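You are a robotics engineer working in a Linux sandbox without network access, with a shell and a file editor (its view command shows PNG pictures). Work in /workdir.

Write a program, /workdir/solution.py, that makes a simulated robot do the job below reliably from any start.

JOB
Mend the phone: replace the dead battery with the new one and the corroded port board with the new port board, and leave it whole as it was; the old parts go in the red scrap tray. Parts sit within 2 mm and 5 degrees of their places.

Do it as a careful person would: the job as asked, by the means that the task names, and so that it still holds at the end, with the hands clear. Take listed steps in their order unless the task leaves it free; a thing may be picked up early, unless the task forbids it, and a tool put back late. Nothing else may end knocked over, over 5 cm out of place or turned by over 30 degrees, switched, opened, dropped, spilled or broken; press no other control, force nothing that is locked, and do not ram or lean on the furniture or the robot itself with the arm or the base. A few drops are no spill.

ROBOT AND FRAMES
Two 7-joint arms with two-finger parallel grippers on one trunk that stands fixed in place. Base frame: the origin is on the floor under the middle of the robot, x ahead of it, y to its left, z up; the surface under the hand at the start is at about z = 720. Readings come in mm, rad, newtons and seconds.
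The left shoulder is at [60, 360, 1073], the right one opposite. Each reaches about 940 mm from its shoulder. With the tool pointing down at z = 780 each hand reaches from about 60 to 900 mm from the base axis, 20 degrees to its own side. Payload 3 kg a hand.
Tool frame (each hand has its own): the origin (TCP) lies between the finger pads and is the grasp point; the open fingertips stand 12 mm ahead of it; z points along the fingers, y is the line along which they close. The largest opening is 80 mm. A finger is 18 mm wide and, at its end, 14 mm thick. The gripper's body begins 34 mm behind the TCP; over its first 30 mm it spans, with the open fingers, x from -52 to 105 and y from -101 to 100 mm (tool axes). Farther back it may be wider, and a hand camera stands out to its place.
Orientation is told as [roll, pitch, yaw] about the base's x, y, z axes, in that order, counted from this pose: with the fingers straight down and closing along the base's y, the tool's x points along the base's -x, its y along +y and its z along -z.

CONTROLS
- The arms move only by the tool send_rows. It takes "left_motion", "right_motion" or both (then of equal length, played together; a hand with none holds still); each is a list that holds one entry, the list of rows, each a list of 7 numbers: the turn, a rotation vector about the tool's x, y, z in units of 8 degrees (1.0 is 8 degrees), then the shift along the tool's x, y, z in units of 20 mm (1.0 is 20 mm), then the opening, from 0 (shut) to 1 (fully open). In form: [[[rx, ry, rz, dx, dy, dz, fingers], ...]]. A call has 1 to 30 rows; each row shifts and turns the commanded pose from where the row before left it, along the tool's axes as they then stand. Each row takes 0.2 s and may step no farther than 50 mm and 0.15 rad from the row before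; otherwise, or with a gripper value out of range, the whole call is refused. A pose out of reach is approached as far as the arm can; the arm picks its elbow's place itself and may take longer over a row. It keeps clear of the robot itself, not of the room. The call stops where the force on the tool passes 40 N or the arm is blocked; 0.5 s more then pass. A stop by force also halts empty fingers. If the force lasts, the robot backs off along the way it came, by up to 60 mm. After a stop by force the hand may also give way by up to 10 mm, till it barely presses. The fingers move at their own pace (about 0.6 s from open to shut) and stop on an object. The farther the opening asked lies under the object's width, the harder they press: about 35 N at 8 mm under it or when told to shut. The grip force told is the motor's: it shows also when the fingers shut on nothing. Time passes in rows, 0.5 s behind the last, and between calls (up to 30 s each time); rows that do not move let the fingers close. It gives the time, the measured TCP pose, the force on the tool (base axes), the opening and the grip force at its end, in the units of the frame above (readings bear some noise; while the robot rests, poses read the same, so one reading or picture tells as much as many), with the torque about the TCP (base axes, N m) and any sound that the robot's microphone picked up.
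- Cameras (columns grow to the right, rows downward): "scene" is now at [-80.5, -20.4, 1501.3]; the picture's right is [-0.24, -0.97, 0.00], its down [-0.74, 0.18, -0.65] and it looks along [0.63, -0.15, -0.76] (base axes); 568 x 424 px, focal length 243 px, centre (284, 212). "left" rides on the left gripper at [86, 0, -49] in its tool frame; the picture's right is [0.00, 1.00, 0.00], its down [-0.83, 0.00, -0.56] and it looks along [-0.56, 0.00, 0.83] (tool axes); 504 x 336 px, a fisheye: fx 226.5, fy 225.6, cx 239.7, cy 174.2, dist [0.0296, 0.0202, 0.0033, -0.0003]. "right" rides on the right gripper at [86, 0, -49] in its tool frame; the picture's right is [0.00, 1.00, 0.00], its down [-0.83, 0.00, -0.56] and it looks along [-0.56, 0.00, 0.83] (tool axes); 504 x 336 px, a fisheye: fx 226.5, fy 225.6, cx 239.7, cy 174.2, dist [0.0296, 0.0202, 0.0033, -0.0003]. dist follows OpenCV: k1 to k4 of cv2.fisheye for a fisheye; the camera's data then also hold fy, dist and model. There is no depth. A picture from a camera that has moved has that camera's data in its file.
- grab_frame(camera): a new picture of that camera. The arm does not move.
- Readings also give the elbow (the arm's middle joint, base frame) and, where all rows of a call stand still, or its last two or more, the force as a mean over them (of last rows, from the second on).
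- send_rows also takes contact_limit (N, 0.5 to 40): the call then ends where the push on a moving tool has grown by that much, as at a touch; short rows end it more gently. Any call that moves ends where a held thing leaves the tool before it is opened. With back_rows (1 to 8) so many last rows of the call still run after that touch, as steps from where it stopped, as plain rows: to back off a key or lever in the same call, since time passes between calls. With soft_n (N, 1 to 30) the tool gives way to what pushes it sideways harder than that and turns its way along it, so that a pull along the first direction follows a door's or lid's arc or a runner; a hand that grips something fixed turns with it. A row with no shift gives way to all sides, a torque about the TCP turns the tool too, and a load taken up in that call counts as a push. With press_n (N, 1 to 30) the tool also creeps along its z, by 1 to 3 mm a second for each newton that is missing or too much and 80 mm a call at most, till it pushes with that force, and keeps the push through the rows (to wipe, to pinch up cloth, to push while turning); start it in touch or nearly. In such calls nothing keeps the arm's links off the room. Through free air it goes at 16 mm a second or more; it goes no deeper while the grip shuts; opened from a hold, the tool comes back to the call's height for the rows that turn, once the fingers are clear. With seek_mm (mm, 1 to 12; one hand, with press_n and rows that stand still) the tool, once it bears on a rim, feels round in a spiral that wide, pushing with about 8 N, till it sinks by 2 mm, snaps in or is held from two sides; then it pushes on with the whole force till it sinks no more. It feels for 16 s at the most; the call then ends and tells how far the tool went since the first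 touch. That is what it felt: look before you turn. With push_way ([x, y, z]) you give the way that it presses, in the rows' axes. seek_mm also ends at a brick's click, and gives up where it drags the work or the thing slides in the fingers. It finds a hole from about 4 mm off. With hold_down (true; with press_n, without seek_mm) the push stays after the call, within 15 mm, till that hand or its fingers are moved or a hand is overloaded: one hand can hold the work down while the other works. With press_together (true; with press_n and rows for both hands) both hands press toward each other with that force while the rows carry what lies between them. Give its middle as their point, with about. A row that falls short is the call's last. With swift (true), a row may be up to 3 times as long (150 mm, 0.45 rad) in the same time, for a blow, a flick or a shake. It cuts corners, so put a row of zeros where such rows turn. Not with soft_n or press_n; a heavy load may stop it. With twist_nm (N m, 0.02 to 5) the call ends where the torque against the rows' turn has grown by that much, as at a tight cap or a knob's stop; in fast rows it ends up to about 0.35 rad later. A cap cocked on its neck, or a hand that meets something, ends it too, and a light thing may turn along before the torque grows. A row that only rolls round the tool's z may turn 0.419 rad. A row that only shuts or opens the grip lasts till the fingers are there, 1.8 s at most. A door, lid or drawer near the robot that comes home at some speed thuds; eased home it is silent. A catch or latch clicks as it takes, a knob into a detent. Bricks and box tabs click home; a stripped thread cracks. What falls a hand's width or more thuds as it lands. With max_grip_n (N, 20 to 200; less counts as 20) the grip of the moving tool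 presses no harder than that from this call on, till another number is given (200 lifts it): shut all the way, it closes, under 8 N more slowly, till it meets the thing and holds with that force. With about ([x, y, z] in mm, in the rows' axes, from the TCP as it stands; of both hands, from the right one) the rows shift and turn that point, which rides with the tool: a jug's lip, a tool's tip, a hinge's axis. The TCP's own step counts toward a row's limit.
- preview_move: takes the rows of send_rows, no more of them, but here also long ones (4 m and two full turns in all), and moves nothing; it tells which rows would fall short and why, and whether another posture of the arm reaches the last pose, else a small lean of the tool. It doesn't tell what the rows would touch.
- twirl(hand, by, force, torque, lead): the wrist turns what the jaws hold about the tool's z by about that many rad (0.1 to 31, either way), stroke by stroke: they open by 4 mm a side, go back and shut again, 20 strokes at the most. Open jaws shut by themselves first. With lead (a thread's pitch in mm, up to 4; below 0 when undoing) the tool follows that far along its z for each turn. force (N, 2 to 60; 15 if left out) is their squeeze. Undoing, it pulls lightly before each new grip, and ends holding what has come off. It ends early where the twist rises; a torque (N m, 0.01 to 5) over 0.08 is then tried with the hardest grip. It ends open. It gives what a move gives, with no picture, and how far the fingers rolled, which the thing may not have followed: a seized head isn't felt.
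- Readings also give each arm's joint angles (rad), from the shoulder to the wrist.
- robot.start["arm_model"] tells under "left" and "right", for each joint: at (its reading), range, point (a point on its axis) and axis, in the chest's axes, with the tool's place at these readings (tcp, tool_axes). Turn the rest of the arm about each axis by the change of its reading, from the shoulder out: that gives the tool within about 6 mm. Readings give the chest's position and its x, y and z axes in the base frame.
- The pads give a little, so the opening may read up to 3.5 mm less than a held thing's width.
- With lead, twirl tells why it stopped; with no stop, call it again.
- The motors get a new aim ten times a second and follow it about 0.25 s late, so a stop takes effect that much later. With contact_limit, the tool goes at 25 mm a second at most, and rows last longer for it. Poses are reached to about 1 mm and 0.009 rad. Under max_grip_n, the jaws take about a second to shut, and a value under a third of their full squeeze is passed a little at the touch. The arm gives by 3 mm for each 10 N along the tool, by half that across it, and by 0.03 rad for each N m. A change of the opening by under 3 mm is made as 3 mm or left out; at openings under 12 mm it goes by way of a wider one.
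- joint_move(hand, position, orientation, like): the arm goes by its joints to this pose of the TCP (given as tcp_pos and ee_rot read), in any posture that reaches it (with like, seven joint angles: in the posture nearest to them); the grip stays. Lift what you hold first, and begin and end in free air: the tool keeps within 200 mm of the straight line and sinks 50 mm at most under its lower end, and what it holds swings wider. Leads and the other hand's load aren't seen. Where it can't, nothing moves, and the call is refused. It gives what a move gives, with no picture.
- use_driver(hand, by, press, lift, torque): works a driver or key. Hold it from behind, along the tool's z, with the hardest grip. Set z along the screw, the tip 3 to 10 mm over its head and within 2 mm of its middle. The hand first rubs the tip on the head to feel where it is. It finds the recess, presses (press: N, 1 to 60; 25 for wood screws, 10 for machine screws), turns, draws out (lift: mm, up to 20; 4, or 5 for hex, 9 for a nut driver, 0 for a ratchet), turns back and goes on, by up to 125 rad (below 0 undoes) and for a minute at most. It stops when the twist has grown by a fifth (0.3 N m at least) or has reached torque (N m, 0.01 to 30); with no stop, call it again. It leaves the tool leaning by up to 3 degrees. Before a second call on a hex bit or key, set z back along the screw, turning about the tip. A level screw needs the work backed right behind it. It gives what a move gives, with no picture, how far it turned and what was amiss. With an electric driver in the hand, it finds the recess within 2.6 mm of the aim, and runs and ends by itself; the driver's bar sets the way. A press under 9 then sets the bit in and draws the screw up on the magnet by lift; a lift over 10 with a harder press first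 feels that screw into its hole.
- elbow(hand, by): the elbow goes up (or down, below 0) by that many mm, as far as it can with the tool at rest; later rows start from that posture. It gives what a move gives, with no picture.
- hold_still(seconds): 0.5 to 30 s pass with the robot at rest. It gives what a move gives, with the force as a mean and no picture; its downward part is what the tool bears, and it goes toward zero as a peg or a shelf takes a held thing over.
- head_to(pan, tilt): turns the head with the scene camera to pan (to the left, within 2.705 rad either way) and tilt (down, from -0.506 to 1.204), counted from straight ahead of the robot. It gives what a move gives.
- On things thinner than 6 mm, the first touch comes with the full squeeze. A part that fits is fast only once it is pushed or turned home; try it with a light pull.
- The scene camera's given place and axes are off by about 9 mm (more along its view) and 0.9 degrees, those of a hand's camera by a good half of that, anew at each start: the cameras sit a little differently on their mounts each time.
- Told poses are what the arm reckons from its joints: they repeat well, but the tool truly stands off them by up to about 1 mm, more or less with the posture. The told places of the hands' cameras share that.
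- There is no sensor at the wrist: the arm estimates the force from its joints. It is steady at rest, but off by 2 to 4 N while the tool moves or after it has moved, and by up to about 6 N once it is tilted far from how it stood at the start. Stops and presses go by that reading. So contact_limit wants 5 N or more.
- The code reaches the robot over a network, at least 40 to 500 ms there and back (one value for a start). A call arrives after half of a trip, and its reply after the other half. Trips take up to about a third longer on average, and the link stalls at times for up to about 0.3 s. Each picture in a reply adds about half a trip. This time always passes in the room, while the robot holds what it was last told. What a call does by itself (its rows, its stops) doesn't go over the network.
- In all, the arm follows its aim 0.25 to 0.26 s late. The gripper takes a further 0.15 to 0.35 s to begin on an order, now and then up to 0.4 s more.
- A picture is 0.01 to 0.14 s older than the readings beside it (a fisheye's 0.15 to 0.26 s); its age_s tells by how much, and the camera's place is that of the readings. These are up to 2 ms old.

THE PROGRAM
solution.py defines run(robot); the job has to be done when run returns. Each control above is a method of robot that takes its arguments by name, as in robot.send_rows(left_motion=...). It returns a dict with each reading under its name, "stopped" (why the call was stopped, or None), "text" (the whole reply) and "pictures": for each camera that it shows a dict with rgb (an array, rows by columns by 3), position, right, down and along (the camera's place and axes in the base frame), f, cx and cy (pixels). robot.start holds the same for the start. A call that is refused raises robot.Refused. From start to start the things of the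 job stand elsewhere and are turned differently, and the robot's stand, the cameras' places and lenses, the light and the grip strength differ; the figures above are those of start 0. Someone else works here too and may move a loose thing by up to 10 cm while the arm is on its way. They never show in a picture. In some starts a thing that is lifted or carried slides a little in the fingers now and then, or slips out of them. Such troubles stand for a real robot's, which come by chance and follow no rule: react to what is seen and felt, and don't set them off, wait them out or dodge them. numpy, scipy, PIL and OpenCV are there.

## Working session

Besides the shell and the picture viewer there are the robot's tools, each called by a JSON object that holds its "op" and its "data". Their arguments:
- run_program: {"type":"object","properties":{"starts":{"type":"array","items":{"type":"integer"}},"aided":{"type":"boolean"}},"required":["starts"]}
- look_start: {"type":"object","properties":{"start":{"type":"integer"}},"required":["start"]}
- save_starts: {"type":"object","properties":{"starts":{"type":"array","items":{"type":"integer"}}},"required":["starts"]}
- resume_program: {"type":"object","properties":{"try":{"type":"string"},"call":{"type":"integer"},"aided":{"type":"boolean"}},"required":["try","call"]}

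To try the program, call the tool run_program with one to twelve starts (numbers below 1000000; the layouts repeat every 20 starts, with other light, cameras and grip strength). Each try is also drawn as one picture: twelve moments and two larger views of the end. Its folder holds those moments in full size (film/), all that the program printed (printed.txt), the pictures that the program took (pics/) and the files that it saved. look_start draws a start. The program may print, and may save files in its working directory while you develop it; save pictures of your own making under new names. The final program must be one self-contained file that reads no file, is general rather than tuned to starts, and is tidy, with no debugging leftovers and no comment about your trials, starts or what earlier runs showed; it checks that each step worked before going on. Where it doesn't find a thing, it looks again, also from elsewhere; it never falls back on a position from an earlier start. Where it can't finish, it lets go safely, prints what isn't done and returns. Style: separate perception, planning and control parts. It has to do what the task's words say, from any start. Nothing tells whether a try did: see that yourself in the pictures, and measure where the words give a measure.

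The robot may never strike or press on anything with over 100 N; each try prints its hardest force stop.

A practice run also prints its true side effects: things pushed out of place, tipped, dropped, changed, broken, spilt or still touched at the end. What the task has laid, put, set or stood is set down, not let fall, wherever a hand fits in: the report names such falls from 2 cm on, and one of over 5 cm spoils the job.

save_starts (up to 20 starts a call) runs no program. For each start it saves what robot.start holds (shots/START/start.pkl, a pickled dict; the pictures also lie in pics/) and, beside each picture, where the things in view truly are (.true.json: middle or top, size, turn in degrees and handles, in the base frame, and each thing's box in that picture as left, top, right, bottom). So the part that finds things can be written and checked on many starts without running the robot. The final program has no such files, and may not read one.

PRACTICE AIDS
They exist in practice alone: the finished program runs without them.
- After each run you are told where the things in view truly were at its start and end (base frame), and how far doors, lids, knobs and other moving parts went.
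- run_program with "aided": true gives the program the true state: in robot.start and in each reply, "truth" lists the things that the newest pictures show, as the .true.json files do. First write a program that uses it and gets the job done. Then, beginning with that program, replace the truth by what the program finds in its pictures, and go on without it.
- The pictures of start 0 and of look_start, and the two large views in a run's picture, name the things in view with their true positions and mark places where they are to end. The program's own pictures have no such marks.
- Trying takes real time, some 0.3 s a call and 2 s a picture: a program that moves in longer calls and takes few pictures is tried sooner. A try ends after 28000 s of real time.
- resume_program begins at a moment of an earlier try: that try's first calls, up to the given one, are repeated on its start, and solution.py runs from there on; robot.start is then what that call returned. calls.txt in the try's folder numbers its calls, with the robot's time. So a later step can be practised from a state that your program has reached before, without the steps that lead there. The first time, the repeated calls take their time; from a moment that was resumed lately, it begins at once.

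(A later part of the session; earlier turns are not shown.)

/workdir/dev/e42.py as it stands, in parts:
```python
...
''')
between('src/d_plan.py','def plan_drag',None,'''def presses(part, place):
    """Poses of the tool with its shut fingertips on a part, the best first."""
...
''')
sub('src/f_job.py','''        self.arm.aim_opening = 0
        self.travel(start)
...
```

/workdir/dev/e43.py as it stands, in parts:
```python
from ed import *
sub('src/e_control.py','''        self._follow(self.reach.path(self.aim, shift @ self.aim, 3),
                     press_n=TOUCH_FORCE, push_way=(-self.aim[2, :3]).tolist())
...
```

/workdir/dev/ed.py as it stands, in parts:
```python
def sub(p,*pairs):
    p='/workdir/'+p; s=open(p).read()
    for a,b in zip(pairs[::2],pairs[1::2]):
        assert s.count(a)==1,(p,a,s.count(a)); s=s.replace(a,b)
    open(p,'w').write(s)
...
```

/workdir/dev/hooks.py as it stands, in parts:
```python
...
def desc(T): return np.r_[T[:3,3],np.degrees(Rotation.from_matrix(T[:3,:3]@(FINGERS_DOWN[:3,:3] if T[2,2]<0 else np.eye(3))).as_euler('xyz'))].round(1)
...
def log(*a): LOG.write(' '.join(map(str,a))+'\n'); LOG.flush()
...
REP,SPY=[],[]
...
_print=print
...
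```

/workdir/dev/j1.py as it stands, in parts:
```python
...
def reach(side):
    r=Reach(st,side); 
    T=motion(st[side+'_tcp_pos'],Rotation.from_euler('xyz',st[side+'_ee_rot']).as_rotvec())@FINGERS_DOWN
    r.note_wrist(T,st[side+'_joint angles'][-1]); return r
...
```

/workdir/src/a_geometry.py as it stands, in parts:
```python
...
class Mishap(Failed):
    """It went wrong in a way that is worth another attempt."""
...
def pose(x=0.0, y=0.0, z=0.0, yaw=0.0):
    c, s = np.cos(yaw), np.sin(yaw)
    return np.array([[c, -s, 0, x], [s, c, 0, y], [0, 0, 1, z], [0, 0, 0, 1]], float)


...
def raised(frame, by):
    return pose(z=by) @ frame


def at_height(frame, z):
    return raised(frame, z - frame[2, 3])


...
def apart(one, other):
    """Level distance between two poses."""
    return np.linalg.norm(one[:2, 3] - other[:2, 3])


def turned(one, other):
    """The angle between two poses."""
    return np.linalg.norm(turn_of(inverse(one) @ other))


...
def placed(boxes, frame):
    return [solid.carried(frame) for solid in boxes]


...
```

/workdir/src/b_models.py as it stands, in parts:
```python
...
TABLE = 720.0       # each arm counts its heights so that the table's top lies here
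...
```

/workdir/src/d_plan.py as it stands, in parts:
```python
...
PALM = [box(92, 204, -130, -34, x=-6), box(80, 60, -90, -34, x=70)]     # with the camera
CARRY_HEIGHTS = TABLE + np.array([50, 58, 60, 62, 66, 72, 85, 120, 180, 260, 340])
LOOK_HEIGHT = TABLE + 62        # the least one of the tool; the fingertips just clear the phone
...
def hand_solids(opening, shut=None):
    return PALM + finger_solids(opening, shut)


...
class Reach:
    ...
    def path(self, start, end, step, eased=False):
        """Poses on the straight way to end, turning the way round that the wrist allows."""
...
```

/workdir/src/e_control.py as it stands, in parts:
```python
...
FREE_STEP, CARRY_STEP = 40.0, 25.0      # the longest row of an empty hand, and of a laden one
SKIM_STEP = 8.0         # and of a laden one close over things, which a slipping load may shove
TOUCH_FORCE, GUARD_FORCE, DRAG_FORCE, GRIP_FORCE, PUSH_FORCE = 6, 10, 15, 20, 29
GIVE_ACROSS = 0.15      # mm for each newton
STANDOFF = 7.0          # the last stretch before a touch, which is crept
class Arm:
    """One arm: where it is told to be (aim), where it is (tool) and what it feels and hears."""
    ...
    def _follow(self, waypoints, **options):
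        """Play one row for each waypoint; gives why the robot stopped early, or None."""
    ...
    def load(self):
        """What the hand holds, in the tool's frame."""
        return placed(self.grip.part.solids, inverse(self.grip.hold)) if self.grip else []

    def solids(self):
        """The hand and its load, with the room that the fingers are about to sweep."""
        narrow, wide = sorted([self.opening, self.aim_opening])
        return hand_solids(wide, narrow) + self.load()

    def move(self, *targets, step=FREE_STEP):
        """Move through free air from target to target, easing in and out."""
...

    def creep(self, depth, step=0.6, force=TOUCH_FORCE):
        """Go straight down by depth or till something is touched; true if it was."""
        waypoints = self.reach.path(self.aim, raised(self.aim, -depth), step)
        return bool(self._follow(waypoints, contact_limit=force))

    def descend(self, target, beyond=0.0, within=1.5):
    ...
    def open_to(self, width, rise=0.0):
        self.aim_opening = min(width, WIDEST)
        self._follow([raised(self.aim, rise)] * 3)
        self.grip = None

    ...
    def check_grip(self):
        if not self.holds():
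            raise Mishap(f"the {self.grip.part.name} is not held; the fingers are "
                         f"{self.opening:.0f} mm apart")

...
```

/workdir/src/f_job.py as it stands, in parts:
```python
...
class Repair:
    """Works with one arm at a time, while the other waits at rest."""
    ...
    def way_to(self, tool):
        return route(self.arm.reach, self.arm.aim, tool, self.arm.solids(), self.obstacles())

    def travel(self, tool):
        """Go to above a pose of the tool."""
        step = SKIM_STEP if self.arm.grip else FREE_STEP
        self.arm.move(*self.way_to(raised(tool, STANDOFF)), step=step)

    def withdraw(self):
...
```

```bash
cd /workdir; sed -n 55,80p runs/049_start702/calls.txt; cat dev/hooks.py; cat dev/stress.py; cat dev/build.sh
```

```text
55 108.8 s grab_frame
56 110.7 s send_rows
57 111.5 s send_rows
58 111.7 s grab_frame
59 116.6 s send_rows
60 117.4 s send_rows
61 117.6 s grab_frame
62 119.5 s send_rows
63 120.3 s send_rows
64 120.5 s grab_frame
65 123.7 s send_rows
66 124.5 s send_rows
67 124.6 s grab_frame
68 126.6 s send_rows
69 127.4 s send_rows
70 127.6 s grab_frame
71 130.2 s send_rows
72 131.1 s send_rows
73 131.2 s grab_frame
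74 134.1 s send_rows
75 134.9 s send_rows
76 135.1 s grab_frame
77 137.0 s send_rows
78 137.8 s send_rows
79 138.0 s grab_frame
80 143.0 s send_rows


# ---- development hooks
import pickle as _pk, time as _tm, traceback as _tb
np.set_printoptions(suppress=True, linewidth=200, precision=2)
def desc(T): return np.r_[T[:3,3],np.degrees(Rotation.from_matrix(T[:3,:3]@(FINGERS_DOWN[:3,:3] if T[2,2]<0 else np.eye(3))).as_euler('xyz'))].round(1)
LOG=open('log.txt','w'); JL=open('joints.txt','w')
def log(*a): LOG.write(' '.join(map(str,a))+'\n'); LOG.flush()
KEY=('new port board','new battery','back cover','red scrap tray','new parts mat','leaflet','clamped phone','loudspeaker','coil plate','dead battery','corroded port board')
class Spy:
    def __init__(s, r): s.r=r; s.start=r.start; s.Refused=r.Refused; s.n=0; s.pics=0; s.truth={}
    def __getattr__(s, k):
        f=getattr(s.r,k)
        def call(**kw):
            if s.n>1300 or s.pics>340: raise RuntimeError('practice cap')
            d=f(**kw); s.n+=1; s.pics+=k=='grab_frame'
            if k=='grab_frame':
                log(s.n,'pic',kw['camera'])
                if kw['camera']=='scene': _pk.dump(d['pictures']['scene'],open('s%03d.pkl'%s.n,'wb'))
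            elif k=='joint_move':
                h=kw['hand']; log('%d t%.0f %s JM'%(s.n,d['t'],h[0]),np.array(d[h+'_tcp_pos']),'off',np.array(d[h+'_tcp_pos'])-kw['position'],np.array(d[h+'_joint angles']),np.round(d[h+'_elbow']),'o%.1f'%d[h+'_opening'],'STOP '+d['stopped'][:200] if d['stopped'] else '')
            elif k=='send_rows':
                h='left' if 'left_motion' in kw else 'right'
                JL.write(' '.join(map(str,[s.n,int(h=='left'),*d[h+'_tcp_pos'],*d[h+'_ee_rot'],*d[h+'_joint angles'],int('out of reach' in d['text'])]))+'\n'); JL.flush()
                log('%d t%.0f %s n%d %s %s o%.1f g%.0f F%s %s %s %s'%(s.n,d['t'],h[0],len(kw[h+'_motion'][0]),np.array(d[h+'_tcp_pos']),np.degrees(d[h+'_ee_rot']).round(1),d[h+'_opening'],d[h+'_gripper_force'],np.array(d[h+'_ft_force']),'CL' if 'contact_limit' in kw else '',d.get('heard',''),'touch' if 'as much as was asked' in (d['stopped'] or '') else ('STOP '+d['stopped'][:200] if d['stopped'] else '')))
            for t in d.get('truth') or []:
                if t['name'] not in KEY or 'centre' not in t: continue
                v=np.array([*t.get('centre',t.get('top')),t['yaw'],t.get('tilt',0)]); o=s.truth.get(t['name'])
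                if o is None or np.abs((v-o+180)%360-180).max()>1.5:
                    s.truth[t['name']]=v
                    if o is not None: log('   truth',t['name'],v)
            return d
        return call
def _wrap(owner,name,after):
    f=getattr(owner,name) if not isinstance(owner,dict) else owner[name]
    def g(*a,**k):
        t=_tm.process_time(); r=f(*a,**k); after(r,_tm.process_time()-t,*a,**k); return r
    if isinstance(owner,dict): owner[name]=g
    else: setattr(owner,name,g)
def _state():
    b=REP[0].bench
    return dict(places={k.name:v for k,v in b.places.items()},centre=b.grid.centre,side=REP[0].arm.side,arms={a.side:(a.mount,a.height_error,a.calibrated) for a in (REP[0].arm,REP[0].idle)})
def _look(v,t,arm,**k):
    _pk.dump(dict(rgb=v.rgb.astype(np.uint8),f=v.focal[0],fy=v.focal[1],cx=v.centre[0],cy=v.centre[1],dist=v.distortion,model='fisheye',tool=v.tool,mount=arm.mount,open=arm.opening,blockers=[(b.frame,b.half) for b in v.blockers],hold=arm.grip and (arm.grip.part.name,arm.grip.hold),truth=dict(SPY[0].truth),state=_state()),open('p%03d.pkl'%SPY[0].n,'wb'))
def _spot(r,t,b,views,thing,guess):
    log('  SPOT',SPY[0].n,thing.name,'%.2f'%r.score,desc(r.pose),'vs guess',desc(inverse(guess)@r.pose)[[0,1,2,5]],('seat %s'%desc(inverse(b.seat(thing))@r.pose) if thing.seat is not None and apart(b.seat(thing),r.pose)<15 else ''),'%.1fs'%t)
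REP,SPY=[],[]
_wrap(Arm,'look',_look); _wrap(Bench,'spot',_spot)
_wrap(Repair,'__init__',lambda r,t,s,robot:REP.append(s))
_note=Bench.note
def _note2(b,thing,place):
    if thing in HOLDERS and (apart(place,b.places[thing])>1.2 or turned(place,b.places[thing])>.01): log('    NOTE',thing.name,desc(inverse(b.places[thing])@place)[[0,1,5]])
    _note(b,thing,place)
Bench.note=_note2
_wrap(Bench,'track',lambda r,t,b,v:len(v)==1 and log('    track',[(h.name[:5],round(float(fit(v,b.looks_of(h),b.places[h]).score),2)) for h in r]))
_wrap(Bench,'__init__',lambda r,t,b,v:log('  BENCH',{k.name:desc(p)[[0,1,5]].tolist() for k,p in b.places.items() if k.seat is None}))
_wrap(Arm,'set_height',lambda r,t,a,h:log('  HEIGHT',a.side,round(a.height_error,2),desc(inverse(NOMINAL_MOUNT)@a.mount)))
_wrap(globals(),'fit_mount',lambda r,t,v,*a:log('  MOUNT',len(v),'%.2f'%r[1].score,desc(r[1].pose),'%.1fs'%t))
_wrap(globals(),'plan_transfer',lambda r,t,b,rs,p,g,m:r and log('  PLAN',p.name,type(r.goal).__name__,desc(r.grip.hold@inverse(ACROSS)),round(r.grip.deeper,1),round(r.grip.opening-r.grip.width),desc(r.spot),'%.1fs'%t))
_wrap(globals(),'plan_drag',lambda r,t,b,rs,p:log('  DRAG',p.name,desc(r.start),r.shift[:2,3],'%.1fs'%t))
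_print=print
def print(*a): a[0][:4] in ("Done","Tryi","Sear") or _print(*a); log('##',*a)
_run=run
def run(robot):
    SPY.append(Spy(robot)); t=_tm.time()
    try: _run(SPY[0])
    except Exception as e: log(_tb.format_exc()[:2500]); print("CRASH",repr(e)[:120])
    finally: log('real',round(_tm.time()-t),'cpu',round(_tm.process_time()))

# ---- practice only: drop the load at random
_rng=[None]; _dropped=set()
_getattr=Spy.__getattr__
def _ga(s,k):
    f=_getattr(s,k)
    if k!='send_rows': return f
    def call(**kw):
        if _rng[0] is None: _rng[0]=np.random.default_rng(int(s.start['pictures']['scene']['rgb'].sum()))
        rng=_rng[0]; g=REP[0].arm.grip; h=[x for x in kw if x.endswith('_motion')][0]; rows=kw[h][0]
        far=np.abs(np.array(rows)[:,3:5]).sum()*20>60
        if g and far and 'contact_limit' not in kw and STEP[0] not in _dropped:
            _dropped.add(STEP[0])
            if rng.random()<0.6:
                i=int(rng.integers(0,max(1,len(rows)-2))); rows=[list(r) for r in rows[:i+4]]
                for r in rows[i:]: r[6]=(g.width+6)/80
                log('   DROP',g.part.name); f(**{h:[rows]}); d=f(**{h:[[[0]*6+[(g.width-12)/80]]*3]})
                d['stopped']='stopped: dropped'; return d
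        return f(**kw)
    return call
Spy.__getattr__=_ga
STEP=[0]
_wrap(Repair,'persist',lambda *a:STEP.__setitem__(0,STEP[0]+1))
#!/bin/bash
cd /workdir; cat src/[a-f]_*.py "$@" > solution.py; python3 -m py_compile solution.py && wc -l solution.py
```

```bash
cd /workdir/dev; cat res.py; echo ----; cat mkres.py; echo ----; cat ed.py; echo ---; grep -n "def solids" -A14 ../src/c_percept.py; grep -n "class Solid" -A48 ../src/a_geometry.py | head -90; grep -n "left the tool" -B6 -A3 ../runs/045_start674/log.txt | sed 's/  */ /g' | cut -c1-150 | head -30
```

```text
# ---- practice only: go on from a saved state
import base64 as _b, zlib as _z, json as _j
_ST=_j.loads(_z.decompress(_b.b64decode('eJztXeuO2ziyfpVGfnsM3kXuqwwGBz1Jz+5gM5Og03sWi8W8+5IliqJk6mZLIiVXUFVJ2m5ZJL+vbqTt/34iQv7fj4/X9w9ViU9/e/nvp+9fXz+//aj/+Y9vf77Zf/3880/kauCPMlIbRStKLy/2h4SQqjK6UorzylRMaHZ5sT++vChKrkpIqaS0z5ec/nJ5+TnxC0bAhW6vDlf5iVZXxStujGBcMMWlv4x/vPnF5o/Wl5eK2Yf6T7OG2p/aH3/68fn99fvLx/vrf2Bo9SVURStO7a/KSvmRaUqYYpVWTMuqEv4qWqqr1ky7n9n7Zc2wEs/uXVeEMQl2NXYohGrFdVWxanxQRk0P6o/Xj5dvv738+fbvl+92MX+EodnJti9v51kTweqR1S/NOLMDUEw0Kya4vBJBtJKEEaVFc1epp3evS3UzNCavlaR2TMIuuRFqYrnMjOX6+vb629e3jxaGqqoqKqjQXOpK10PShNkpJhYmFoFVJf01pCZXqVSlGBWVrExzO7dPv72yacfEr1JWFrd2ZrQ2unuz1GE6/sOmx/Tr6+d/vnz+9v9v7zG7NLUzbydbSN2wSxE78cISpVKESguthl32BZh2t2TRZW8wwDDxC8mreyTqayUYNdpwohi3S3kzNjsYRa83CI0G8/nb719frNf46LoKZUluKDGCNISyYDGMc2n/CMWViT0Fs9iyz7QOQPFmLLfPT17bD4Vetf0/l0IwO55KJ4ci5fUGkjHWvv3ry4/vb6//7C6MMVy7iWVU10gnlBI3+0woN9UkHorFkPNgUnMNq/JT6vk8cnrNtU1DRE6v0o6kkqyyzDN2SBMsMvXIRPyjkVF+eXv98vLr68fH2/t/mmHaO5SScKFIJRwkhAp3yDkzzN6Lth67cYLcUkIRSx7N7OoQP6e9Z/t17185OAsq7Zq5kEGtp6jsM+YQS4wS6/O39/dvX96+vHz/9v7x8uu31/cv0UJqy2zwyJb50t+c9VSMWg8hjL0TRRs8aSWuknPi6CS5ps18Jp5/e+0WlNpcKzdwISqLSmXmrOTEEJ2L7y0e0LuykbOSxsZI7xOJMBQWxP7MUG6XK0KpnXe7HDYs24jbzHv/F2jrO8LFRcQ3buzCKm7s4loo8BmuvgfSMa8CkSy1iKayQ7FBxi5E41gqphzibFCmlSa6w0YjLekcyOxqNuPsPt/CNQw0urZo2agtAmxMtL7fuqRZMa030Jtlbwb6l8Ps258f7+A7FeVXCFOVBI/sFoAaBzobj4n1CIRIoSGH+f2L+41P77///R8fn+wPXt//qHO2+iduuuqhCutvDGPWr1q46gpGar0NcVi1uQy361c7VmmTGUOs47SRjtsZcxy4cuuE7doS99vatCyv7M1U1qUJUjstYh2ehZNFk7ttYz1C/WOmXVBhykZO+4jzcMzSShFLIW5dnnXqIS+kLssz9i/r3a0P8Q4I7sqmEm7s9kGIXM5ZMhvebARn7nXtEyWz3t9NE7PZiLGBbxhZ9Ko6ToXZOfl4/9dbnWv81s6dn6qK+RuhBqYEuEm7l46jfXhu+GVhxggN//7t9euPN0DDH6/vf//9T5+/2UdRUHYWwGr2u0B5QkHooWQShB5KJkHooWQShB5KJkHooWQShB5KJkHooWQShB5KJkHooWQShB5KJkHooWQShB5KJkHooWQShB5KJkHooW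QShB5KJkHooWQShB5KJkHooWQShB5KJkHooWQShB5KJkHooWQShB5KJkHooWQShB5KJkHooWQShB5KJkHooWQShB5KJkHorSxiR8k+2Iekhd6ec3ZikZcXvYucC3r7zNnpxX0oLWV59YzYzD2nqAvVLpv7SO5semYe5JxX1GVaXV4YyaPPwINcc4u6UG1exLhVsbOSJ+LB3nOLulxtecrceukd9Rl5MDUnyq9Ff32cj6KXbX1aDgyUpubywu0ccraPPjMPbuaD+vmQ43h3ueumOW7DH+nvk+6Hh6LUrhO3c+C+I21TRR7U88B7HGATeBeXbXseDX9Yjwt8B0yUpHYeuI0LgmynyAPPgyEOjOGdbtP6FtEtDlFgY1gUoXa8wo5XiI0U4d/Cfwz6SZjLywrbjUCRGXAHOGwJhdzqZtONU2+gCPUW6tMwT+I6+YpJ+I9wYhLsog754PfERmDIrTZuSTt2ydZVBHoX6LNAvvqtzYM689WdS2F47fe2gERWteNyX70r7TilWkkR5rcw3x3iU0B37Ru3MKTnz6X3fXxFQORWOzbpZtqOS5HHFUGeALnymNoZ4EMwr3yXUvqONYvyc5+ygP9T60Aiu9qxKjseZZfAfef9Q0oQ4kmIyxpT0G3cFd7hruRki3QQ4I+CIrdKr3bylX5AEeBpgEfbSdGYdwP34H0twfcjuMitptbKjqVi9ynie/yoWdgmap33zmN+HN/3YqMItT6msuOorFep1EJFfE8fKRad7Z6dffd68F4KjVLUupfKjcG6cU3mK8J7BN6xhu2d/ZG9KriXgKMYdZPvgGZ9uBYzlSC4h8Ddk7CZs/N9PV5T9nE9FxulqBu+u3frvLWeoYjrYVzP35LcAdf6gW7gELDnAKQUteM09r6NHbdh44rAngB2IaNJe+s5Ozmua0Z9B82kgT0FkmLUjsfYezZ2LEaNKAJ7Gtj5b2dq86bJQ1Ib8aLe14ONjwbZvC7EIF+V3g3yCaSUova+ja6VEjJiEN9z8F2I9HKRKbcd5yPSb1rzeuMDmsOi7jJAMaZ8jBdzQHMkQ4NxkY5wZ0TCEOTCmJTKhTh9YTMcfZPCkF5uLn23jdcFHOS6suECGwLNwYwMxiGTuE0MorsGufA8XBhLekgvnVfBofIh6BzMmMZQNywIqnVvmCEZTkCGe04pzq1tWzKIBistdA5peDBuRNTFCAApkuHwZHjwOONIA3OcC+qopgoGBmOQC+fgQocOca4kHtykmkUFWN6jGRoMa36GVDgHFcjq5xAWUkEcy8hgBFIBqbA+FfQBDVLhZFTIniAFKrgXO4ZBKpyPCpnr5iQXVOEGuXBCLtwSoQkKuzRUR8ng0FCeQTKcmQwpJrCVDxjB5hocWYC9WmhAQm/ePVC3Y+QQG0RBBtlwdjbcmSMtPow0gwzuAffZaZTDm+rhltwD7kUzGyTD+cnQ4cOjtfP0YSTACyDHQQU2quoWPSAMsOYe4IA/FrjgSOJeNYdBLjwRF8hOLdVwGKk+vwPnFhzIXXVCmXvAfczgDRncBVxaRl1eRqXa1SAZkAy5mqpABscSV6BQV6FQ4Vgi3QMuL6MuMaOKbG+QDHsIkmF2I0k0UKxzFhXQKrY1SAYkw8HIoLcwSAYkw1HJ4F52JYNkQDKcgQzqUYNkQDKciQzuhe8wSAYkQ09OQwaxxBAkQ25BMmxNBj1tkAxlSHFkEIUd3l6FDO61kwbJUJKUSAaA6GXZ0aRDsEF1DbKhNCmVDXFcKOX89hpsYPDiyIYy5QhsiLOk7Oe3kQ3IhmLYkMqSdj3ADYdW3QMSvnXHPeAoSB0HqSMhdSykjobU8ZA6IlLHROqoiGwoWc7AhlTNsO0RbmQDsuFIbBivGdY5xA14hRsFDAOaofIHhAPWAfWAf4F0OIA8Jx1mlNBzj3G7B1yCRis6TQd9cjpk+a4vpENp/dWWDo4nLkmjLkujLk2jLk+jLlGjxpyGDuYy9I3TyAfkw4Ke0kn4gOFhH0E6HJgOx+ZCcXQQ5z2bgXQ4ghRHBwDp5ZynM5APxUuRfIhjw+nOZyAfSpbi+RDnSqc4oXFqPmA1vScfUrnS4c5onIQP2G0tlBCp4qHcYxq0eEIYH2hpnYi60bphQ4JK64QVEldSJ7KQ0JLLeZKmUxJivHrIelJjD0ZAlIOxwShhvPBFoRAXaZ06OpY6ukJKSesU01E6MILVqSikpKROUV2q6lJWSF3PWkY8ISNm1NPbHdZggRFVEzwgjNQBhTZBBsINBJ46BMHrwh3AvcBdQdCCOwUWA5/NPEZon0SSOql0t+vuG5JNUiefbmxukJCUPlNhjYx4uMO06LwG94FiLUbAncI9Q0iDccCIYGwwSkgLYeQwB8wzQtbZpLtLd7vuviHbfPZWEzJi355rjx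GiCSMQUCC0QJCpww28BrwavC7cAaRscFcqwQjoDUCXAPoF0DmAtBC6CdBn4xfsviIlCqKE8LkTZFFTlKBNDIL8DDK1OmeD5hc0eKAhBq0xGSiRvQGLlEBKLKQENJ+gDQUJFbSmoEkF7SpoXMkuJUrtwSIlkBJrUaLwLixSIvddNHw4//k+EQxSolApixIA1Mupz/ghJ4qX8jgRx4gTnvNDThQvZXMizptOctYPOVG8HIcTqbzpgOf9kBPFy7E5kaolCj/yJ5ETpcv5ODFeS+Q/9YekKF6ejRQzCuyND/4pJEXpgqTY++xfhaQoXZAUex//Q1IUL0iKvfcnNJKidEFSICmQFIWSQjzNiSckRfFSECkAqpfzn3lCVhQvhbEijhNnPfWErCheCmZFnD2d6dwTsqJ4OQgrUtnTUU8+ISuKlwOzIlVTHOHsE7KieDkZK8ZrikJOPyEtipenosWMUnuP809Ii+IFadGlxaJae/kJKBFCBtKiZCmCFuIZNvFaQ4NBWhQq+WnRcuKs23ixqbpGIy/KlMy8uCVFEyxOs5PXMzwYEYxEYhQn+YmRYgXz4aJJow66m5c0pjF1WQ6GIjOKkzKYERcWMStoL17EiVS5O3pi1MhgVDBVlzzIjAKkPGaIiBU8Ki/ieNFkUqS0XT0ybWgwLBje5Q0yowAplxm+6IYsivn6oh8v3OqpXiZFcu3sqZmmCkYHY7rEYUiN/FI8NTr9KOoLjKb0bgIG9QEjSqUSRcaM8vvO3T22xPBgRDCyS5xAF6TGc1Kj7UzNpUbcquW9iBF3paZyqcEqY1H9XQXELjKmMXXEoV2CtZxp6YLUeEJqxL2pR7Yx4pAR96V6HdteNjVYaMwowcUDRgajAsVanrWsabmC5HgqcqSDxhpbGU3QGGpNpfKpttRo86nBUoM8amgwMHaeoE6CK0iO85JDdP89svvdpFSPbmekinAASdufmptTteWGWsVUwcDlTZc3Pcr02IL0OB09aj6IAW5MRY44rXp0UyNEjn6TCnDVNql6aRVb2fBgRJd5g5zpRRjkx2n4UROi5scwOdiM4LHu3sbQfnivVVVjb21jAvUA6bTLnB5pWr604QUJcg6CxOyIf3JPTb7ZDge53NbkYlsjg1FdJvZI0/KljS8htCBBjk8Q0gSOW9bc289tYsdW2xxkBwMcZMHwLnFUgi5teJGBKciPM/AjKWL9t2w8vtexn4G4pYNpedkSp6VLiC5JpiA/Ds6P5AxtwI/b3AqWf8Z+B9vfwClHEYzsMqfHlza8hMgSUQUJcmSCDE3PfgQZTK6qgJ8MxgR20mBYgi9tfBmlChLkkAQZYUcBb4rNZWQwqsvTHmlavvRCS0uVbgKGBDkUQUYmRqx3ruROhmQ1NBiAMO9Sp2VNS5hBrrTFikKGbCJbMWR8VhIJ1m7vky3AVMHArZkudViXMCHCJLmiG0pE2RcypHiGTE7JRAmyxftlWUGGB+PwWXcPWuroLmF4giuQg0GhD+VKFWjCkCGFM0TMm487ivQHjpjo0owJvAXM0i51WsK0ESbFlbZH3YaU0ABDhpTIENHdMx9/2hpV+vQZE1GkkcFAPlg1cO0TRnS4UseVNgdTl9uQ0ja/kCGlMUTcnCoZeeY9ZfriIELKNTQYgCoPUG0Z04aYQbK0MaUtU9rUCylSFEVCXLgzx2LrH3XPqlVN04iqLR/aMNJSAeJGm2NViZDRHhxjgQVIgCIIENC/LIXa8kPdciv3sUp2CRGTgSd40IsGbYWRogCivwj0B0zPnIlbAqy4l1GEGp+s0YgMDRFaErTBQDV4jeJAmw0N4R+hXwL0ycJpWK+CjpFfisq6VHEVfWACjcJBlwFtBGgr6GnwI+4Lwf0dPFkT9yWpqz8cNrjHWsOBGP+y2SEhXe9fzcM+wn5P2K811lXdfXFa1R0qaOQST4EmDDTwZ5HrNyH5X4R8BP0OoI9z+PsGLaLrrJXel6jc92Zly4AO+lUNxOD470M+gn4f0OuHQX+L+Hs7OrpQNb7bRCIGSI+2Bv3c+33ti98FyIc2D0PQ7wr68AECdyC+hnsK8WxhI18UrNJr1bIA3uLKW98f/L7PeBYiP9rpQtBvDvr5PfohzgDc2Qjk53y+Pilcqacm98BSEfyZT32UT/qblGcC+m1v0/032t4iiPpNUU8W9uZvfzcqXSGRJwnET3x2PqgqXKs6KAWGsi76g+OfhXwAc9vYdP+N3quKoN8c9OQBxM/I5T3gBz8WX3jws8KV+3uVngDGu39+CfUI5PwzgB+39OG/7XfCqK5B0G8H+rvlvq4NjXBO6poW1qZkNT44Nfj32A9O32f8Sdw39W3zWbNtO7/N8NsjoF2DkC8M8h3Us8v87jzxy6G85xeFq/T3qiPkCw8tswD17N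I/oj3jTQwI+KyAv50bsQjwAejC5/bUP16yUn+vIgJ+E6omQB9ameoy+MHJYtoQBPygbPv2+V6tu9jDg7f0QHf5vWvlwHKUrJWvRRrgN/UIGQB9U9CKS/fDLG8+R5/MN4j3nfEeoB1v2y5M4t2vMr8GlW/XC/+8klX4e638WNhM0LPL6LeqzFbE+U4470A6YP2O7Vbm3bmKEE5qVsBqlKjGj6VBfKrlFKF99ndrsWWKSN8J6TGmabPFmgI6G9lljYHu+pTUL4LyvyMKVenvUV86mwo3gKeX+d+xqO9UBPuWYL/JyQHbLNIhrPe3V4ewLn0woP4aJSr195jYSLv763YfUYJ43wLvyWwFdsBVpHN3VskA2JlfhP51S9I7d48HPzmCPK4I+E0An65DyULnR31NKgawngocJencICYSTr7/MRBqRUW8b1qnsmjZ5+a23OcxMpr2FNTjomA3efiMZ/xe9ZUVgbzBhUUayHM6ErHPJh70PAnicPx4HznAAX2E8boYntj3EQMt5P6UG+/tqE+v+xDec67SidXS91ZtrQRBvMJCz17r1M7fzDnfH8FheA+8K3YnRQyvscJLoq64hPMax5j04UxpDMS7K4L4vrWN/O9YQT9UAy2b9mP54kyKML5jeXsueLAR23fFemLeD58ZZ1dE8vL1jb3USBs5uZ3A67L+3lbFFqh9uFUhCtBU3YxYHln1IUc11iTubwY3bjk+3TS7gbxF+y0k/D2Z3UAmhWhTTCOc52A54ZdjXzXUKnYgbM7y8NpHQ/G3ZJtb+Nfdbl8kJP8pHcI0jYZckjbHxBHXc0Gd8tGx1xo7fyx7qfPR97OnEM8KVdGuFaJ+PuSn8s6h95mIri8vd197IjMpUlP7r4jn+WAeyjx9oXjzTsHq8aJxNxnhryhUUyUPwvkOLI+178QlvBdqdDegpHZecuD9Q4SlaaobRRJO4rnRPAfKc44Ek7s2t3LtspBEqVy0JjYJRjzE84E53fgYAPLkGzruA3PeWRft8EvXoRS/KP+QCcvTzY6l78a7D8wleOaMMhgTS6P97hgdL22a1sQQQMnl9v3Rc0BaXjacXSYKzOcF6bwaLe43DCC083kVsnapa/Qg8s/mjjIc0J4YpY+1EcgARLX/26Wz+tHe7xOiNV1E3PYKniYrXaE/EGNU9JT7NtgDW3NnWI27RKR96lP2AtYr/snEexCqBacjzrYU98pcr3rs2ZkG6jqVvVqgQ8fSiq38s4u4BerZstQJoD5e3rMHlB6o4ZpXnhypD9X4+KaBXeWZoXp/ob+VEsTqiCSw+hyZ6nygxtX+DopgHZQEWM9WdA6CdQFSd1dEa0oSaO1OzuELzwRY57WmWF5FsN7IJFgPPzl9sE62p4pSRGtv7Z4JrdOHH0rTs9UQj8kzwXUYq4XrqcqIx+TJ8NoD66H0JJXEYzKyhmfFKzuoonMl/SK5p2egcx+uRcnhZ3cNGVmXY09OB3oFSv4Zyi2nnZ9dvzscBaUVhB5KJvnFYu/Tj4+375/+9mLsPz8+u3/9LA27Wnf+E726VJezq/7lr7/+B/FbmTg=')))
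def _prep(s):
    st=min(_ST.values(),key=lambda st:np.linalg.norm(np.subtract(st['tcp'],s.robot.start[st['side']+'_tcp_pos'])))
    M={m.name:m for m in (COVER,COIL,SPEAKER,NEW_BATTERY,DEAD_BATTERY,NEW_BOARD,OLD_BOARD,LEAFLET,*HOLDERS)}
    b=s.bench=Bench.__new__(Bench); b.places={M[k]:np.array(v) for k,v in st['places'].items()}; b.grid=Grid(np.array(st['centre']),420,4); b.margins=np.array(st['margins'],float)
    for a in (s.arm,s.idle):
        m,a.height_error,a.calibrated=st['arms'][a.side]; a.mount=np.array(m); a._read(s.robot.start); a.aim=a.tool; a.aim_opening=a.opening
    if st['side']=='left': s.arm,s.idle=s.idle,s.arm
    return st['step']
def _run(robot):
    s=Repair(robot); k=_prep(s); s.misses=[np.eye(4)]
    for w,p,g in STEPS[k:k+1]: s.persist(s.advance,p,g); print('OK',w)
----
from mc0 import *
import base64,zlib
out={}
for run,n,step in eval(sys.argv[1]):
    st=W(run,n).P['state']; b=Bench(View(load(sorted(glob.glob('/workdir/runs/%s/s[0-9]*.pkl'%run))[-1])))
    out[run]=dict(places={k:v.tolist() for k,v in st['places'].items()},centre=st['centre'].tolist(),side=st['side'],arms={k:(m.tolist(),float(h),bool(c)) for k,(m,h,c) in st['arms'].items()},margins=np.minimum(b.margins,255).astype(int).tolist(),step=step,tcp=W(run,n).tool[:3,3].tolist())
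blob=base64.b64encode(zlib.compress(json.dumps(out).encode())).decode()
open('res.py','w').write('''

# ---- practice only: go on from a saved state
import base64 as _b, zlib as _z, json as _j
_ST=_j.loads(_z.decompress(_b.b64decode(%r)))
def _prep(s):
    st=min(_ST.values(),key=lambda st:np.linalg.norm(np.subtract(st['tcp'],s.robot.start[st['side']+'_tcp_pos'])))
    M={m.name:m for m in (COVER,COIL,SPEAKER,NEW_BATTERY,DEAD_BATTERY,NEW_BOARD,OLD_BOARD,LEAFLET,*HOLDERS)}
    b=s.bench=Bench.__new__(Bench); b.places={M[k]:np.array(v) for k,v in st['places'].items()}; b.grid=Grid(np.array(st['centre']),420,4); b.margins=np.array(st['margins'],float)
    for a in (s.arm,s.idle):
        m,a.height_error,a.calibrated=st['arms'][a.side]; a.mount=np.array(m); a._read(s.robot.start); a.aim=a.tool; a.aim_opening=a.opening
    if st['side']=='left': s.arm,s.idle=s.idle,s.arm
    return st['step']
def _run(robot):
    s=Repair(robot); k=_prep(s)
    for w,p,g in STEPS[k:k+1]: s.persist(s.advance,p,g); print('OK',w)
'''%blob)
----
def sub(p,*pairs):
    p='/workdir/'+p; s=open(p).read()
    for a,b in zip(pairs[::2],pairs[1::2]):
        assert s.count(a)==1,(p,a,s.count(a)); s=s.replace(a,b)
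    open(p,'w').write(s)
def between(p,a,b,new):
    p='/workdir/'+p; s=open(p).read(); i=s.index(a); j=s.index(b,i) if b else len(s)
    open(p,'w').write(s[:i]+new+s[j:])
---
331:    def solids(self, without=None, berth=0.0, nor=()):
332-        """The room that the things take up, widened by berth."""
333-        left_out = [without and self.face(without), *nor]
334-        return [solid.grown(thing.berth).grown([berth, berth, 0])
335-                for thing, place in self.places.items() if thing not in left_out
336-                for solid in placed(thing.solids, place)]
337-
338-    def seat(self, part):
339-        return self.places[PHONE] @ part.seat
340-
341-    def face(self, thing):
342-        """The model of a thing that is the way up that it was last seen."""
343-        return thing if thing in self.places else thing.reverse
344-
345-    def lying_on(self, holder):
403-308 t539 r n10 [730.9 18. 743.1] [ 0. -0.3 90.1] o70.4 g0 F[-0.2 0.1 0.1] CL 
404-309 t540 r n2 [731. 18. 742.1] [ 0. -0.3 90.1] o70.4 g0 F[ 0.1 -0.1 0.9] 
405-310 t543 r n12 [731.1 18.1 735.5] [ 0. -0.3 90.1] o70.4 g0 F[ 0.7 -0.3 0.3] CL 
406-311 t545 r n4 [731.4 18.3 736.1] [ 0. 0.1 90.1] o59.5 g16 F[-0.3 -0.8 1.7] 
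407-312 t547 r n5 [731.1 18.4 744.6] [ 0. 0.1 90.1] o59.5 g16 F[ 1.2 -0.8 -3. ] 
408- truth back cover [ 731. 19. 733. -180. 0.]
409:313 t551 r n12 [619.9 -19.4 791. ] [-1.5 -0.6 89.7] o22.6 g7 F[7.3 2. 2.1] STOP stopped in row 12 (right hand): the held thing left the tool; the 
410- truth new port board [549. 18. 757. 178. 0.]
411- truth new battery [547. -25. 758. 178. 0.]
412- truth loudspeaker [548. 18. 759. 178. 0.]
413- truth coil plate [547. -25. 759. 178. 0.]
414- truth back cover [602. -18. 772. 178. 14.]
415- truth clamped phone [547. -40. 740. 178. 0.]
416- truth new parts mat [422. -23. 725. 178. 0.]
417:## Trying again: the right hand was stopped in row 12 (right hand): the held thing left the tool; the commanded pose is now the measured one.
418-314 t554 r n3 [620.4 -19.9 792.5] [-1.7 -0.7 89.7] o68.2 g0 F[ 0.5 -0.2 -1.6] 
419- truth back cover [622. -23. 735. 179. 21.]
420-315 t556 r n6 [644.9 -1.4 831. ] [ 0.5 0.1 89.7] o68.2 g0 F[-1. -1.2 -2.3] 
```

```bash
cd /workdir; cat > dev/x3.py <<'E'

def _run(robot):
    s=Repair(robot); a=s.arm; a.aim_opening=0
    def show(tag):
        T=SPY[0].truth; _print(tag,desc(a.tool),'o%.1f'%a.opening,a.force,T.get('back cover'),T.get('clamped phone'))
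    a._follow([a.aim]); show('start')
    side=a.aim[:3,1]*np.sign(a.aim[0,1])
    for i in range(12):
        st=a._follow([pose(*side[:2]*6)@a.aim]); show(str(st)[:20])
        if st: break
    a.open_to(70); a.move(raised(a.aim,60)); show('end')
E
dev/build.sh dev/hooks.py dev/x3.py
```

```text
1860 solution.py
```

{"op": "resume_program", "data": {"try": "049_start702", "call": 50, "aided": true}}

```text
start 702: the program ran to its end; ended at 115 s after 15 calls; force stops 0; side effects: ph frame was pushed out of place; picture: runs/050_start702/film.png
truly, at the start (base frame, mm): new port board middle [379.0, -7.0, 732.0], turned 168.0 degrees; new battery middle [374.0, -92.0, 732.0], turned -177.0 degrees; back cover middle [560.0, -18.0, 759.0], turned -180.0 degrees; red scrap tray top [755.0, -143.0, 724.0], turned -180.0 degrees; leaflet middle [533.0, -376.0, 853.0], turned -168.0 degrees; clamped phone middle [560.0, -27.0, 740.0], turned -180.0 degrees; red scrap tray middle [755.0, -143.0, 734.0], turned -180.0 degrees
truly, at the end (base frame, mm): new port board middle [379.0, -7.0, 732.0], turned 168.0 degrees; new battery middle [374.0, -92.0, 732.0], turned -177.0 degrees; back cover middle [626.0, -17.0, 762.0], turned 179.0 degrees; red scrap tray top [755.0, -143.0, 724.0], turned -180.0 degrees; clamped phone middle [623.0, -26.0, 740.0], turned 176.0 degrees; red scrap tray middle [755.0, -143.0, 734.0], turned -180.0 degrees; new parts mat middle [376.0, -57.0, 725.0], turned 177.0 degrees; camera module middle [959.0, 2.0, 734.0], turned 15.0 degrees; dual sim holder middle [958.0, -57.0, 731.0], turned -3.0 degrees; camera bezel middle [960.0, 67.0, 731.0], turned -168.0 degrees; leaflet middle [533.0, -376.0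, 853.0], turned -168.0 degrees; charge port board middle [958.0, -183.0, 732.0], turned 163.0 degrees; ribbed drying mat middle [1005.0, -58.0, 725.0], turned -180.0 degrees; camera bezel middle [1052.0, 5.0, 731.0], turned -13.0 degrees; camera bezel middle [1052.0, 62.0, 731.0], turned 162.0 degrees
start [560.3 -18.5 778.8   0.1   0.   90. ] o59.4 [ 0.2  0.7 -0.3] [ 560.  -18.  764. -180.    1.] [ 560.  -27.  740. -180.    0.]
None [563.1 -18.3 778.1   0.6   0.1  90. ] o59.4 [-6.9  0.1  0.3] [ 563.  -18.  763. -180.    0.] [ 560.  -27.  740. -180.    0.]
None [568.2 -17.1 777.9   0.7   0.   90.5] o59.4 [-10.   -0.8   1.6] [ 568.  -17.  764. -179.    1.] [564. -27. 740. 180.   0.]
None [574.3 -17.  778.5   0.7   0.   90.3] o59.4 [-9.1  0.2  1. ] [ 574.  -16.  764. -180.    1.] [570. -26. 740. 179.   0.]
None [580.  -16.9 778.1   0.7   0.   90.3] o59.4 [-9.4  1.6  1.2] [ 579.  -17.  764. -179.    1.] [576. -26. 740. 179.   0.]
None [586.  -16.5 778.2   0.6   0.   90.4] o59.4 [-9.6  0.7  1.6] [ 586.  -16.  764. -179.    0.] [582. -26. 740. 178.   0.]
None [592.1 -16.7 777.7   0.6   0.   90.3] o59.4 [-9.8  0.3  2. ] [ 592.  -16.  763. -179.    0.] [588. -26. 740. 178.   0.]
None [599.  -17.3 777.8   0.5  -0.1  90.2] o59.4 [-7.8  1.8  0.3] [ 599.  -17.  764. -180.    0.] [595. -26. 740. 177.   0.]
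None [604.4 -16.7 777.8   0.6  -0.   90.2] o59.4 [-8.9  0.2  0.5] [ 604.  -16.  763. -180.    0.] [600. -26. 740. 177.   0.]
None [610.5 -17.  777.9   0.7   0.   90.3] o59.4 [-9.3  1.7  0.5] [ 610.  -17.  763. -179.    1.] [606. -26. 740. 177.   0.]
None [616.5 -16.6 777.7   0.6  -0.   90.2] o59.4 [-9.8 -0.2  1.1] [ 616.  -17.  763. -180.    1.] [612. -26. 740. 176.   0.]
None [622.7 -16.9 778.2   0.5   0.   90.2] o59.4 [-9.5  0.2  0.8] [ 622.  -16.  764. -180.    1.] [618. -26. 740. 176.   0.]
None [628.  -16.8 777.5   0.7   0.   90.2] o59.4 [-9.9  0.8  1.8] [ 627.  -17.  763. -180.    1.] [623. -26. 740. 176.   0.]
end [632.4 -18.6 839.    0.2   0.   90.2] o70.4 [0.  0.4 1.2] [ 627.  -17.  763. -180.    1.] [623. -26. 740. 176.   0.]
```

```bash
cd /workdir/dev; cat > /tmp/a.py <<'E'
exec(open('ed.py').read())
sub('src/d_plan.py','[50, 58, 60, 62, 66, 72, 85, 120, 180, 260, 340]','[50, 58, 60, 62, 64, 66, 68, 72, 78, 85, 120, 180, 260, 340]')
sub('src/e_control.py',
'SKIM_STEP = 8.0         # and of a laden one close over things, which a slipping load may shove\n','SKIM_STEP = 8.0         # and of a laden one close over things\n',
'''        """The hand and its load, with the room that the fingers are about to sweep."""
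        narrow, wide = sorted([self.opening, self.aim_opening])
        return hand_solids(wide, narrow) + self.load()
''','''        """The hand and its load, with the room that the fingers are about to sweep and that
        the load would take up if it slid down between the pads by its own height."""
        narrow, wide = sorted([self.opening, self.aim_opening])
        slid = placed(self.load(), pose(z=self.grip.part.height)) if self.grip else []
        return hand_solids(wide, narrow) + self.load() + slid
''',
'''    def creep(self, depth, step=0.6, force=TOUCH_FORCE):
        """Go straight down by depth or till something is touched; true if it was."""
        waypoints = self.reach.path(self.aim, raised(self.aim, -depth), step)
        return bool(self._follow(waypoints, contact_limit=force))
''','''    def feel_toward(self, target, step, force=TOUCH_FORCE):
        """Go slowly to target, or till something is touched or the load is lost; true if so."""
        return bool(self._follow(self.reach.path(self.aim, target, step), contact_limit=force))

    def creep(self, depth, step=0.6, force=TOUCH_FORCE):
        """Go straight down by depth or till something is touched; true if it was."""
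        return self.feel_toward(raised(self.aim, -depth), step, force)

    def carry(self, start, end):
        """Take the load up to start and over to end, higher each time that it meets something."""
        for extra in (0, 6, 15, 30):
            self.move(at_height(self.aim, start[2, 3] + extra), step=SKIM_STEP)
            met = self.feel_toward(raised(end, extra), SKIM_STEP)
            self.check_grip()
            if not met:
                self.move(raised(end, extra), step=SKIM_STEP)
                return
        raise Mishap(f"something is in the way of the {self.grip.part.name}")
''')
sub('src/f_job.py','''        step = SKIM_STEP if self.arm.grip else FREE_STEP
        self.arm.move(*self.way_to(raised(tool, STANDOFF)), step=step)
''','''        go = self.arm.carry if self.arm.grip else self.arm.move
        go(*self.way_to(raised(tool, STANDOFF)))
''')
E
python3 - < /tmp/a.py; cd ..; grep -h "left the tool" runs/04[0-8]*/log.txt runs/03*/log.txt | sed 's/  */ /g' | grep -o "n[0-9]* .* o[0-9.]* g[0-9]*" | awk '{print $1,$(NF-1),$NF}' | tr '\n' ';'; dev/build.sh dev/hooks.py
```

```text
n14 o25.6 g0;n30 o25.6 g0;n30 o7.6 g0;n5 o34.6 g0;n4 o31.5 g0;n30 o37.2 g0;n18 o14.5 g0;n20 o29.5 g0;n14 o37.0 g0;n18 o28.6 g0;n23 o36.5 g0;n12 o22.6 g7;n30 o45.6 g0;n4 o48.0 g0;n30 o29.9 g0;n30 o53.7 g0;n24 o31.9 g0;n24 o25.5 g0;n30 o39.9 g0;n30 o46.6 g0;n21 o38.1 g0;n30 o28.3 g0;n5 o50.3 g0;n12 o47.9 g0;n4 o36.0 g0;n13 o51.5 g0;n23 o19.7 g0;n30 o22.1 g0;n13 o43.2 g0;n9 o33.4 g0;n4 o33.5 g0;1865 solution.py
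```

```bash
cd /workdir/dev; cat > /tmp/a.py <<'E'
exec(open('ed.py').read())
sub('src/e_control.py','''            met = self.feel_toward(raised(end, extra), SKIM_STEP)
            self.check_grip()
            if not met:
''','''            self.check_grip()
            if not self.feel_toward(raised(end, extra), SKIM_STEP):
''')
s=open('hooks.py').read()
s=s.replace("_print=print\n","""_ft=Arm.feel_toward
def _ft2(a,target,step,force=TOUCH_FORCE):
    p=a.tool; r=_ft(a,target,step,force)
    if step==SKIM_STEP: log('  CARRY',a.grip.part.name,'h%.0f'%(target[2,3]-TABLE),'went %.0f of %.0f'%(apart(p,a.tool),apart(p,target)),'turn %.0f'%np.degrees(turned(p,target)),'MET o%.0f'%a.opening if r else '')
    return r
Arm.feel_toward=_ft2
_print=print
""")
open('hooks.py','w').write(s)
E
python3 - < /tmp/a.py; cd ..; dev/build.sh dev/hooks.py
```

```text
1870 solution.py
```

{"op": "run_program", "data": {"starts": [702,674,701], "aided": true}}

```text
start 702: the program ran to its end; ended at 971 s after 530 calls; force stops 0; side effects: none; picture: runs/051_start702/film.png
truly, at the start (base frame, mm): new port board middle [379.0, -7.0, 732.0], turned 168.0 degrees; new battery middle [374.0, -92.0, 732.0], turned -177.0 degrees; back cover middle [560.0, -18.0, 759.0], turned -180.0 degrees; red scrap tray top [755.0, -143.0, 724.0], turned -180.0 degrees; leaflet middle [533.0, -376.0, 853.0], turned -168.0 degrees; clamped phone middle [560.0, -27.0, 740.0], turned -180.0 degrees; red scrap tray middle [755.0, -143.0, 734.0], turned -180.0 degrees
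truly, at the end (base frame, mm): back cover middle [560.0, -18.0, 759.0], turned 180.0 degrees; dead battery middle [770.0, -143.0, 726.0], turned 0.0 degrees; corroded port board middle [755.0, -95.0, 726.0], turned 179.0 degrees; red scrap tray top [755.0, -143.0, 724.0], turned 180.0 degrees; leaflet middle [533.0, -376.0, 853.0], turned -168.0 degrees

start 674: the program ran to its end; ended at 820 s after 447 calls; force stops 0; side effects: none; picture: runs/051_start674/film.png
truly, at the start (base frame, mm): new port board middle [431.0, 24.0, 732.0], turned 175.0 degrees; new battery middle [436.0, -61.0, 732.0], turned -170.0 degrees; back cover middle [610.0, -18.0, 759.0], turned -180.0 degrees; red scrap tray top [805.0, -143.0, 724.0], turned -180.0 degrees; leaflet middle [572.0, -348.0, 853.0], turned 175.0 degrees; clamped phone middle [610.0, -27.0, 740.0], turned -180.0 degrees; red scrap tray middle [805.0, -143.0, 734.0], turned -180.0 degrees; new parts mat middle [434.0, -26.0, 725.0], turned -176.0 degrees
truly, at the end (base frame, mm): back cover middle [610.0, -18.0, 759.0], turned -180.0 degrees; dead battery middle [805.0, -166.0, 726.0], turned -180.0 degrees; red scrap tray top [805.0, -143.0, 724.0], turned -180.0 degrees; leaflet middle [572.0, -348.0, 853.0], turned 175.0 degrees

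start 701: the program ran to its end; ended at 724 s after 397 calls; force stops 0; side effects: none; picture: runs/051_start701/film.png
truly, at the start (base frame, mm): new port board middle [382.0, -177.0, 732.0], turned 153.0 degrees; new battery middle [355.0, -257.0, 732.0], turned 168.0 degrees; back cover middle [560.0, -118.0, 759.0], turned -180.0 degrees; red scrap tray top [755.0, -243.0, 724.0], turned -180.0 degrees; leaflet middle [489.0, -457.0, 853.0], turned -180.0 degrees; new parts mat middle [366.0, -224.0, 725.0], turned 162.0 degrees; clamped phone middle [560.0, -127.0, 740.0], turned -180.0 degrees; red scrap tray middle [755.0, -243.0, 734.0], turned -180.0 degrees
truly, at the end (base frame, mm): new port board middle [560.0, -69.0, 757.0], turned 180.0 degrees; new battery middle [560.0, -111.0, 758.0], turned -180.0 degrees; back cover middle [560.0, -118.0, 759.0], turned -180.0 degrees; dead battery middle [754.0, -274.0, 726.0], turned 180.0 degrees; corroded port board middle [755.0, -211.0, 726.0], turned 180.0 degrees; red scrap tray top [755.0, -243.0, 724.0], turned -180.0 degrees; leaflet middle [489.0, -457.0, 853.0], turned -180.0 degrees; new parts mat middle [366.0, -224.0, 725.0], turned 162.0 degrees
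```

```bash
cd /workdir; for r in runs/051_*; do echo $r; grep -E "CARRY|## (Try|Sea|Stop)" $r/log.txt | sed 's/  CARRY //; s/corroded port/old/; s/new port/new/; s/turn 0 //' | cut -c1-70 | tr '\n' '|'; echo; done
```

```text
runs/051_start674
back cover h68 went 125 of 125 |coil plate h66 went 146 of 146 |loudspeaker h62 went 134 of 134 |dead battery h62 went 249 of 249 |old board h58 went 246 of 246 turn 91 |new board h58 went 180 of 180 turn 5 |new battery h58 went 180 of 180 turn 9 |loudspeaker h64 went 134 of 133 |coil plate h66 went 146 of 146 |## Trying again: the fingers did not get down round the back cover.|back cover h50 went 78 of 78 |back cover h68 went 134 of 134 |
runs/051_start701
back cover h68 went 134 of 134 |coil plate h64 went 122 of 122 |loudspeaker h62 went 71 of 71 turn 1 |dead battery h62 went 254 of 253 |old board h58 went 242 of 242 |new board h58 went 208 of 208 turn 27 |## Trying again: the new board is not held; the fingers are 32 mm apar|new battery h58 went 249 of 249 turn 13 |loudspeaker h62 went 71 of 70 |coil plate h64 went 122 of 122 |back cover h68 went 133 of 133 |
runs/051_start702
back cover h68 went 125 of 126 |coil plate h66 went 143 of 143 |loudspeaker h64 went 169 of 169 turn 1 |dead battery h62 went 114 of 219 MET o31|## Trying again: the dead battery is not held; the fingers are 0 mm ap|dead battery h58 went 135 of 135 turn 170 |old board h58 went 233 of 233 |new board h58 went 184 of 185 turn 12 |new battery h58 went 203 of 202 turn 2 |## Trying again: the loudspeaker is not held; the fingers are 0 mm apa|## Searching for the loudspeaker.|loudspeaker h64 went 223 of 223 turn 1 |coil plate h66 went 144 of 144 |back cover h68 went 125 of 125 |back cover h68 went 0 of 0 |back cover h68 went 1 of 1 |
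```

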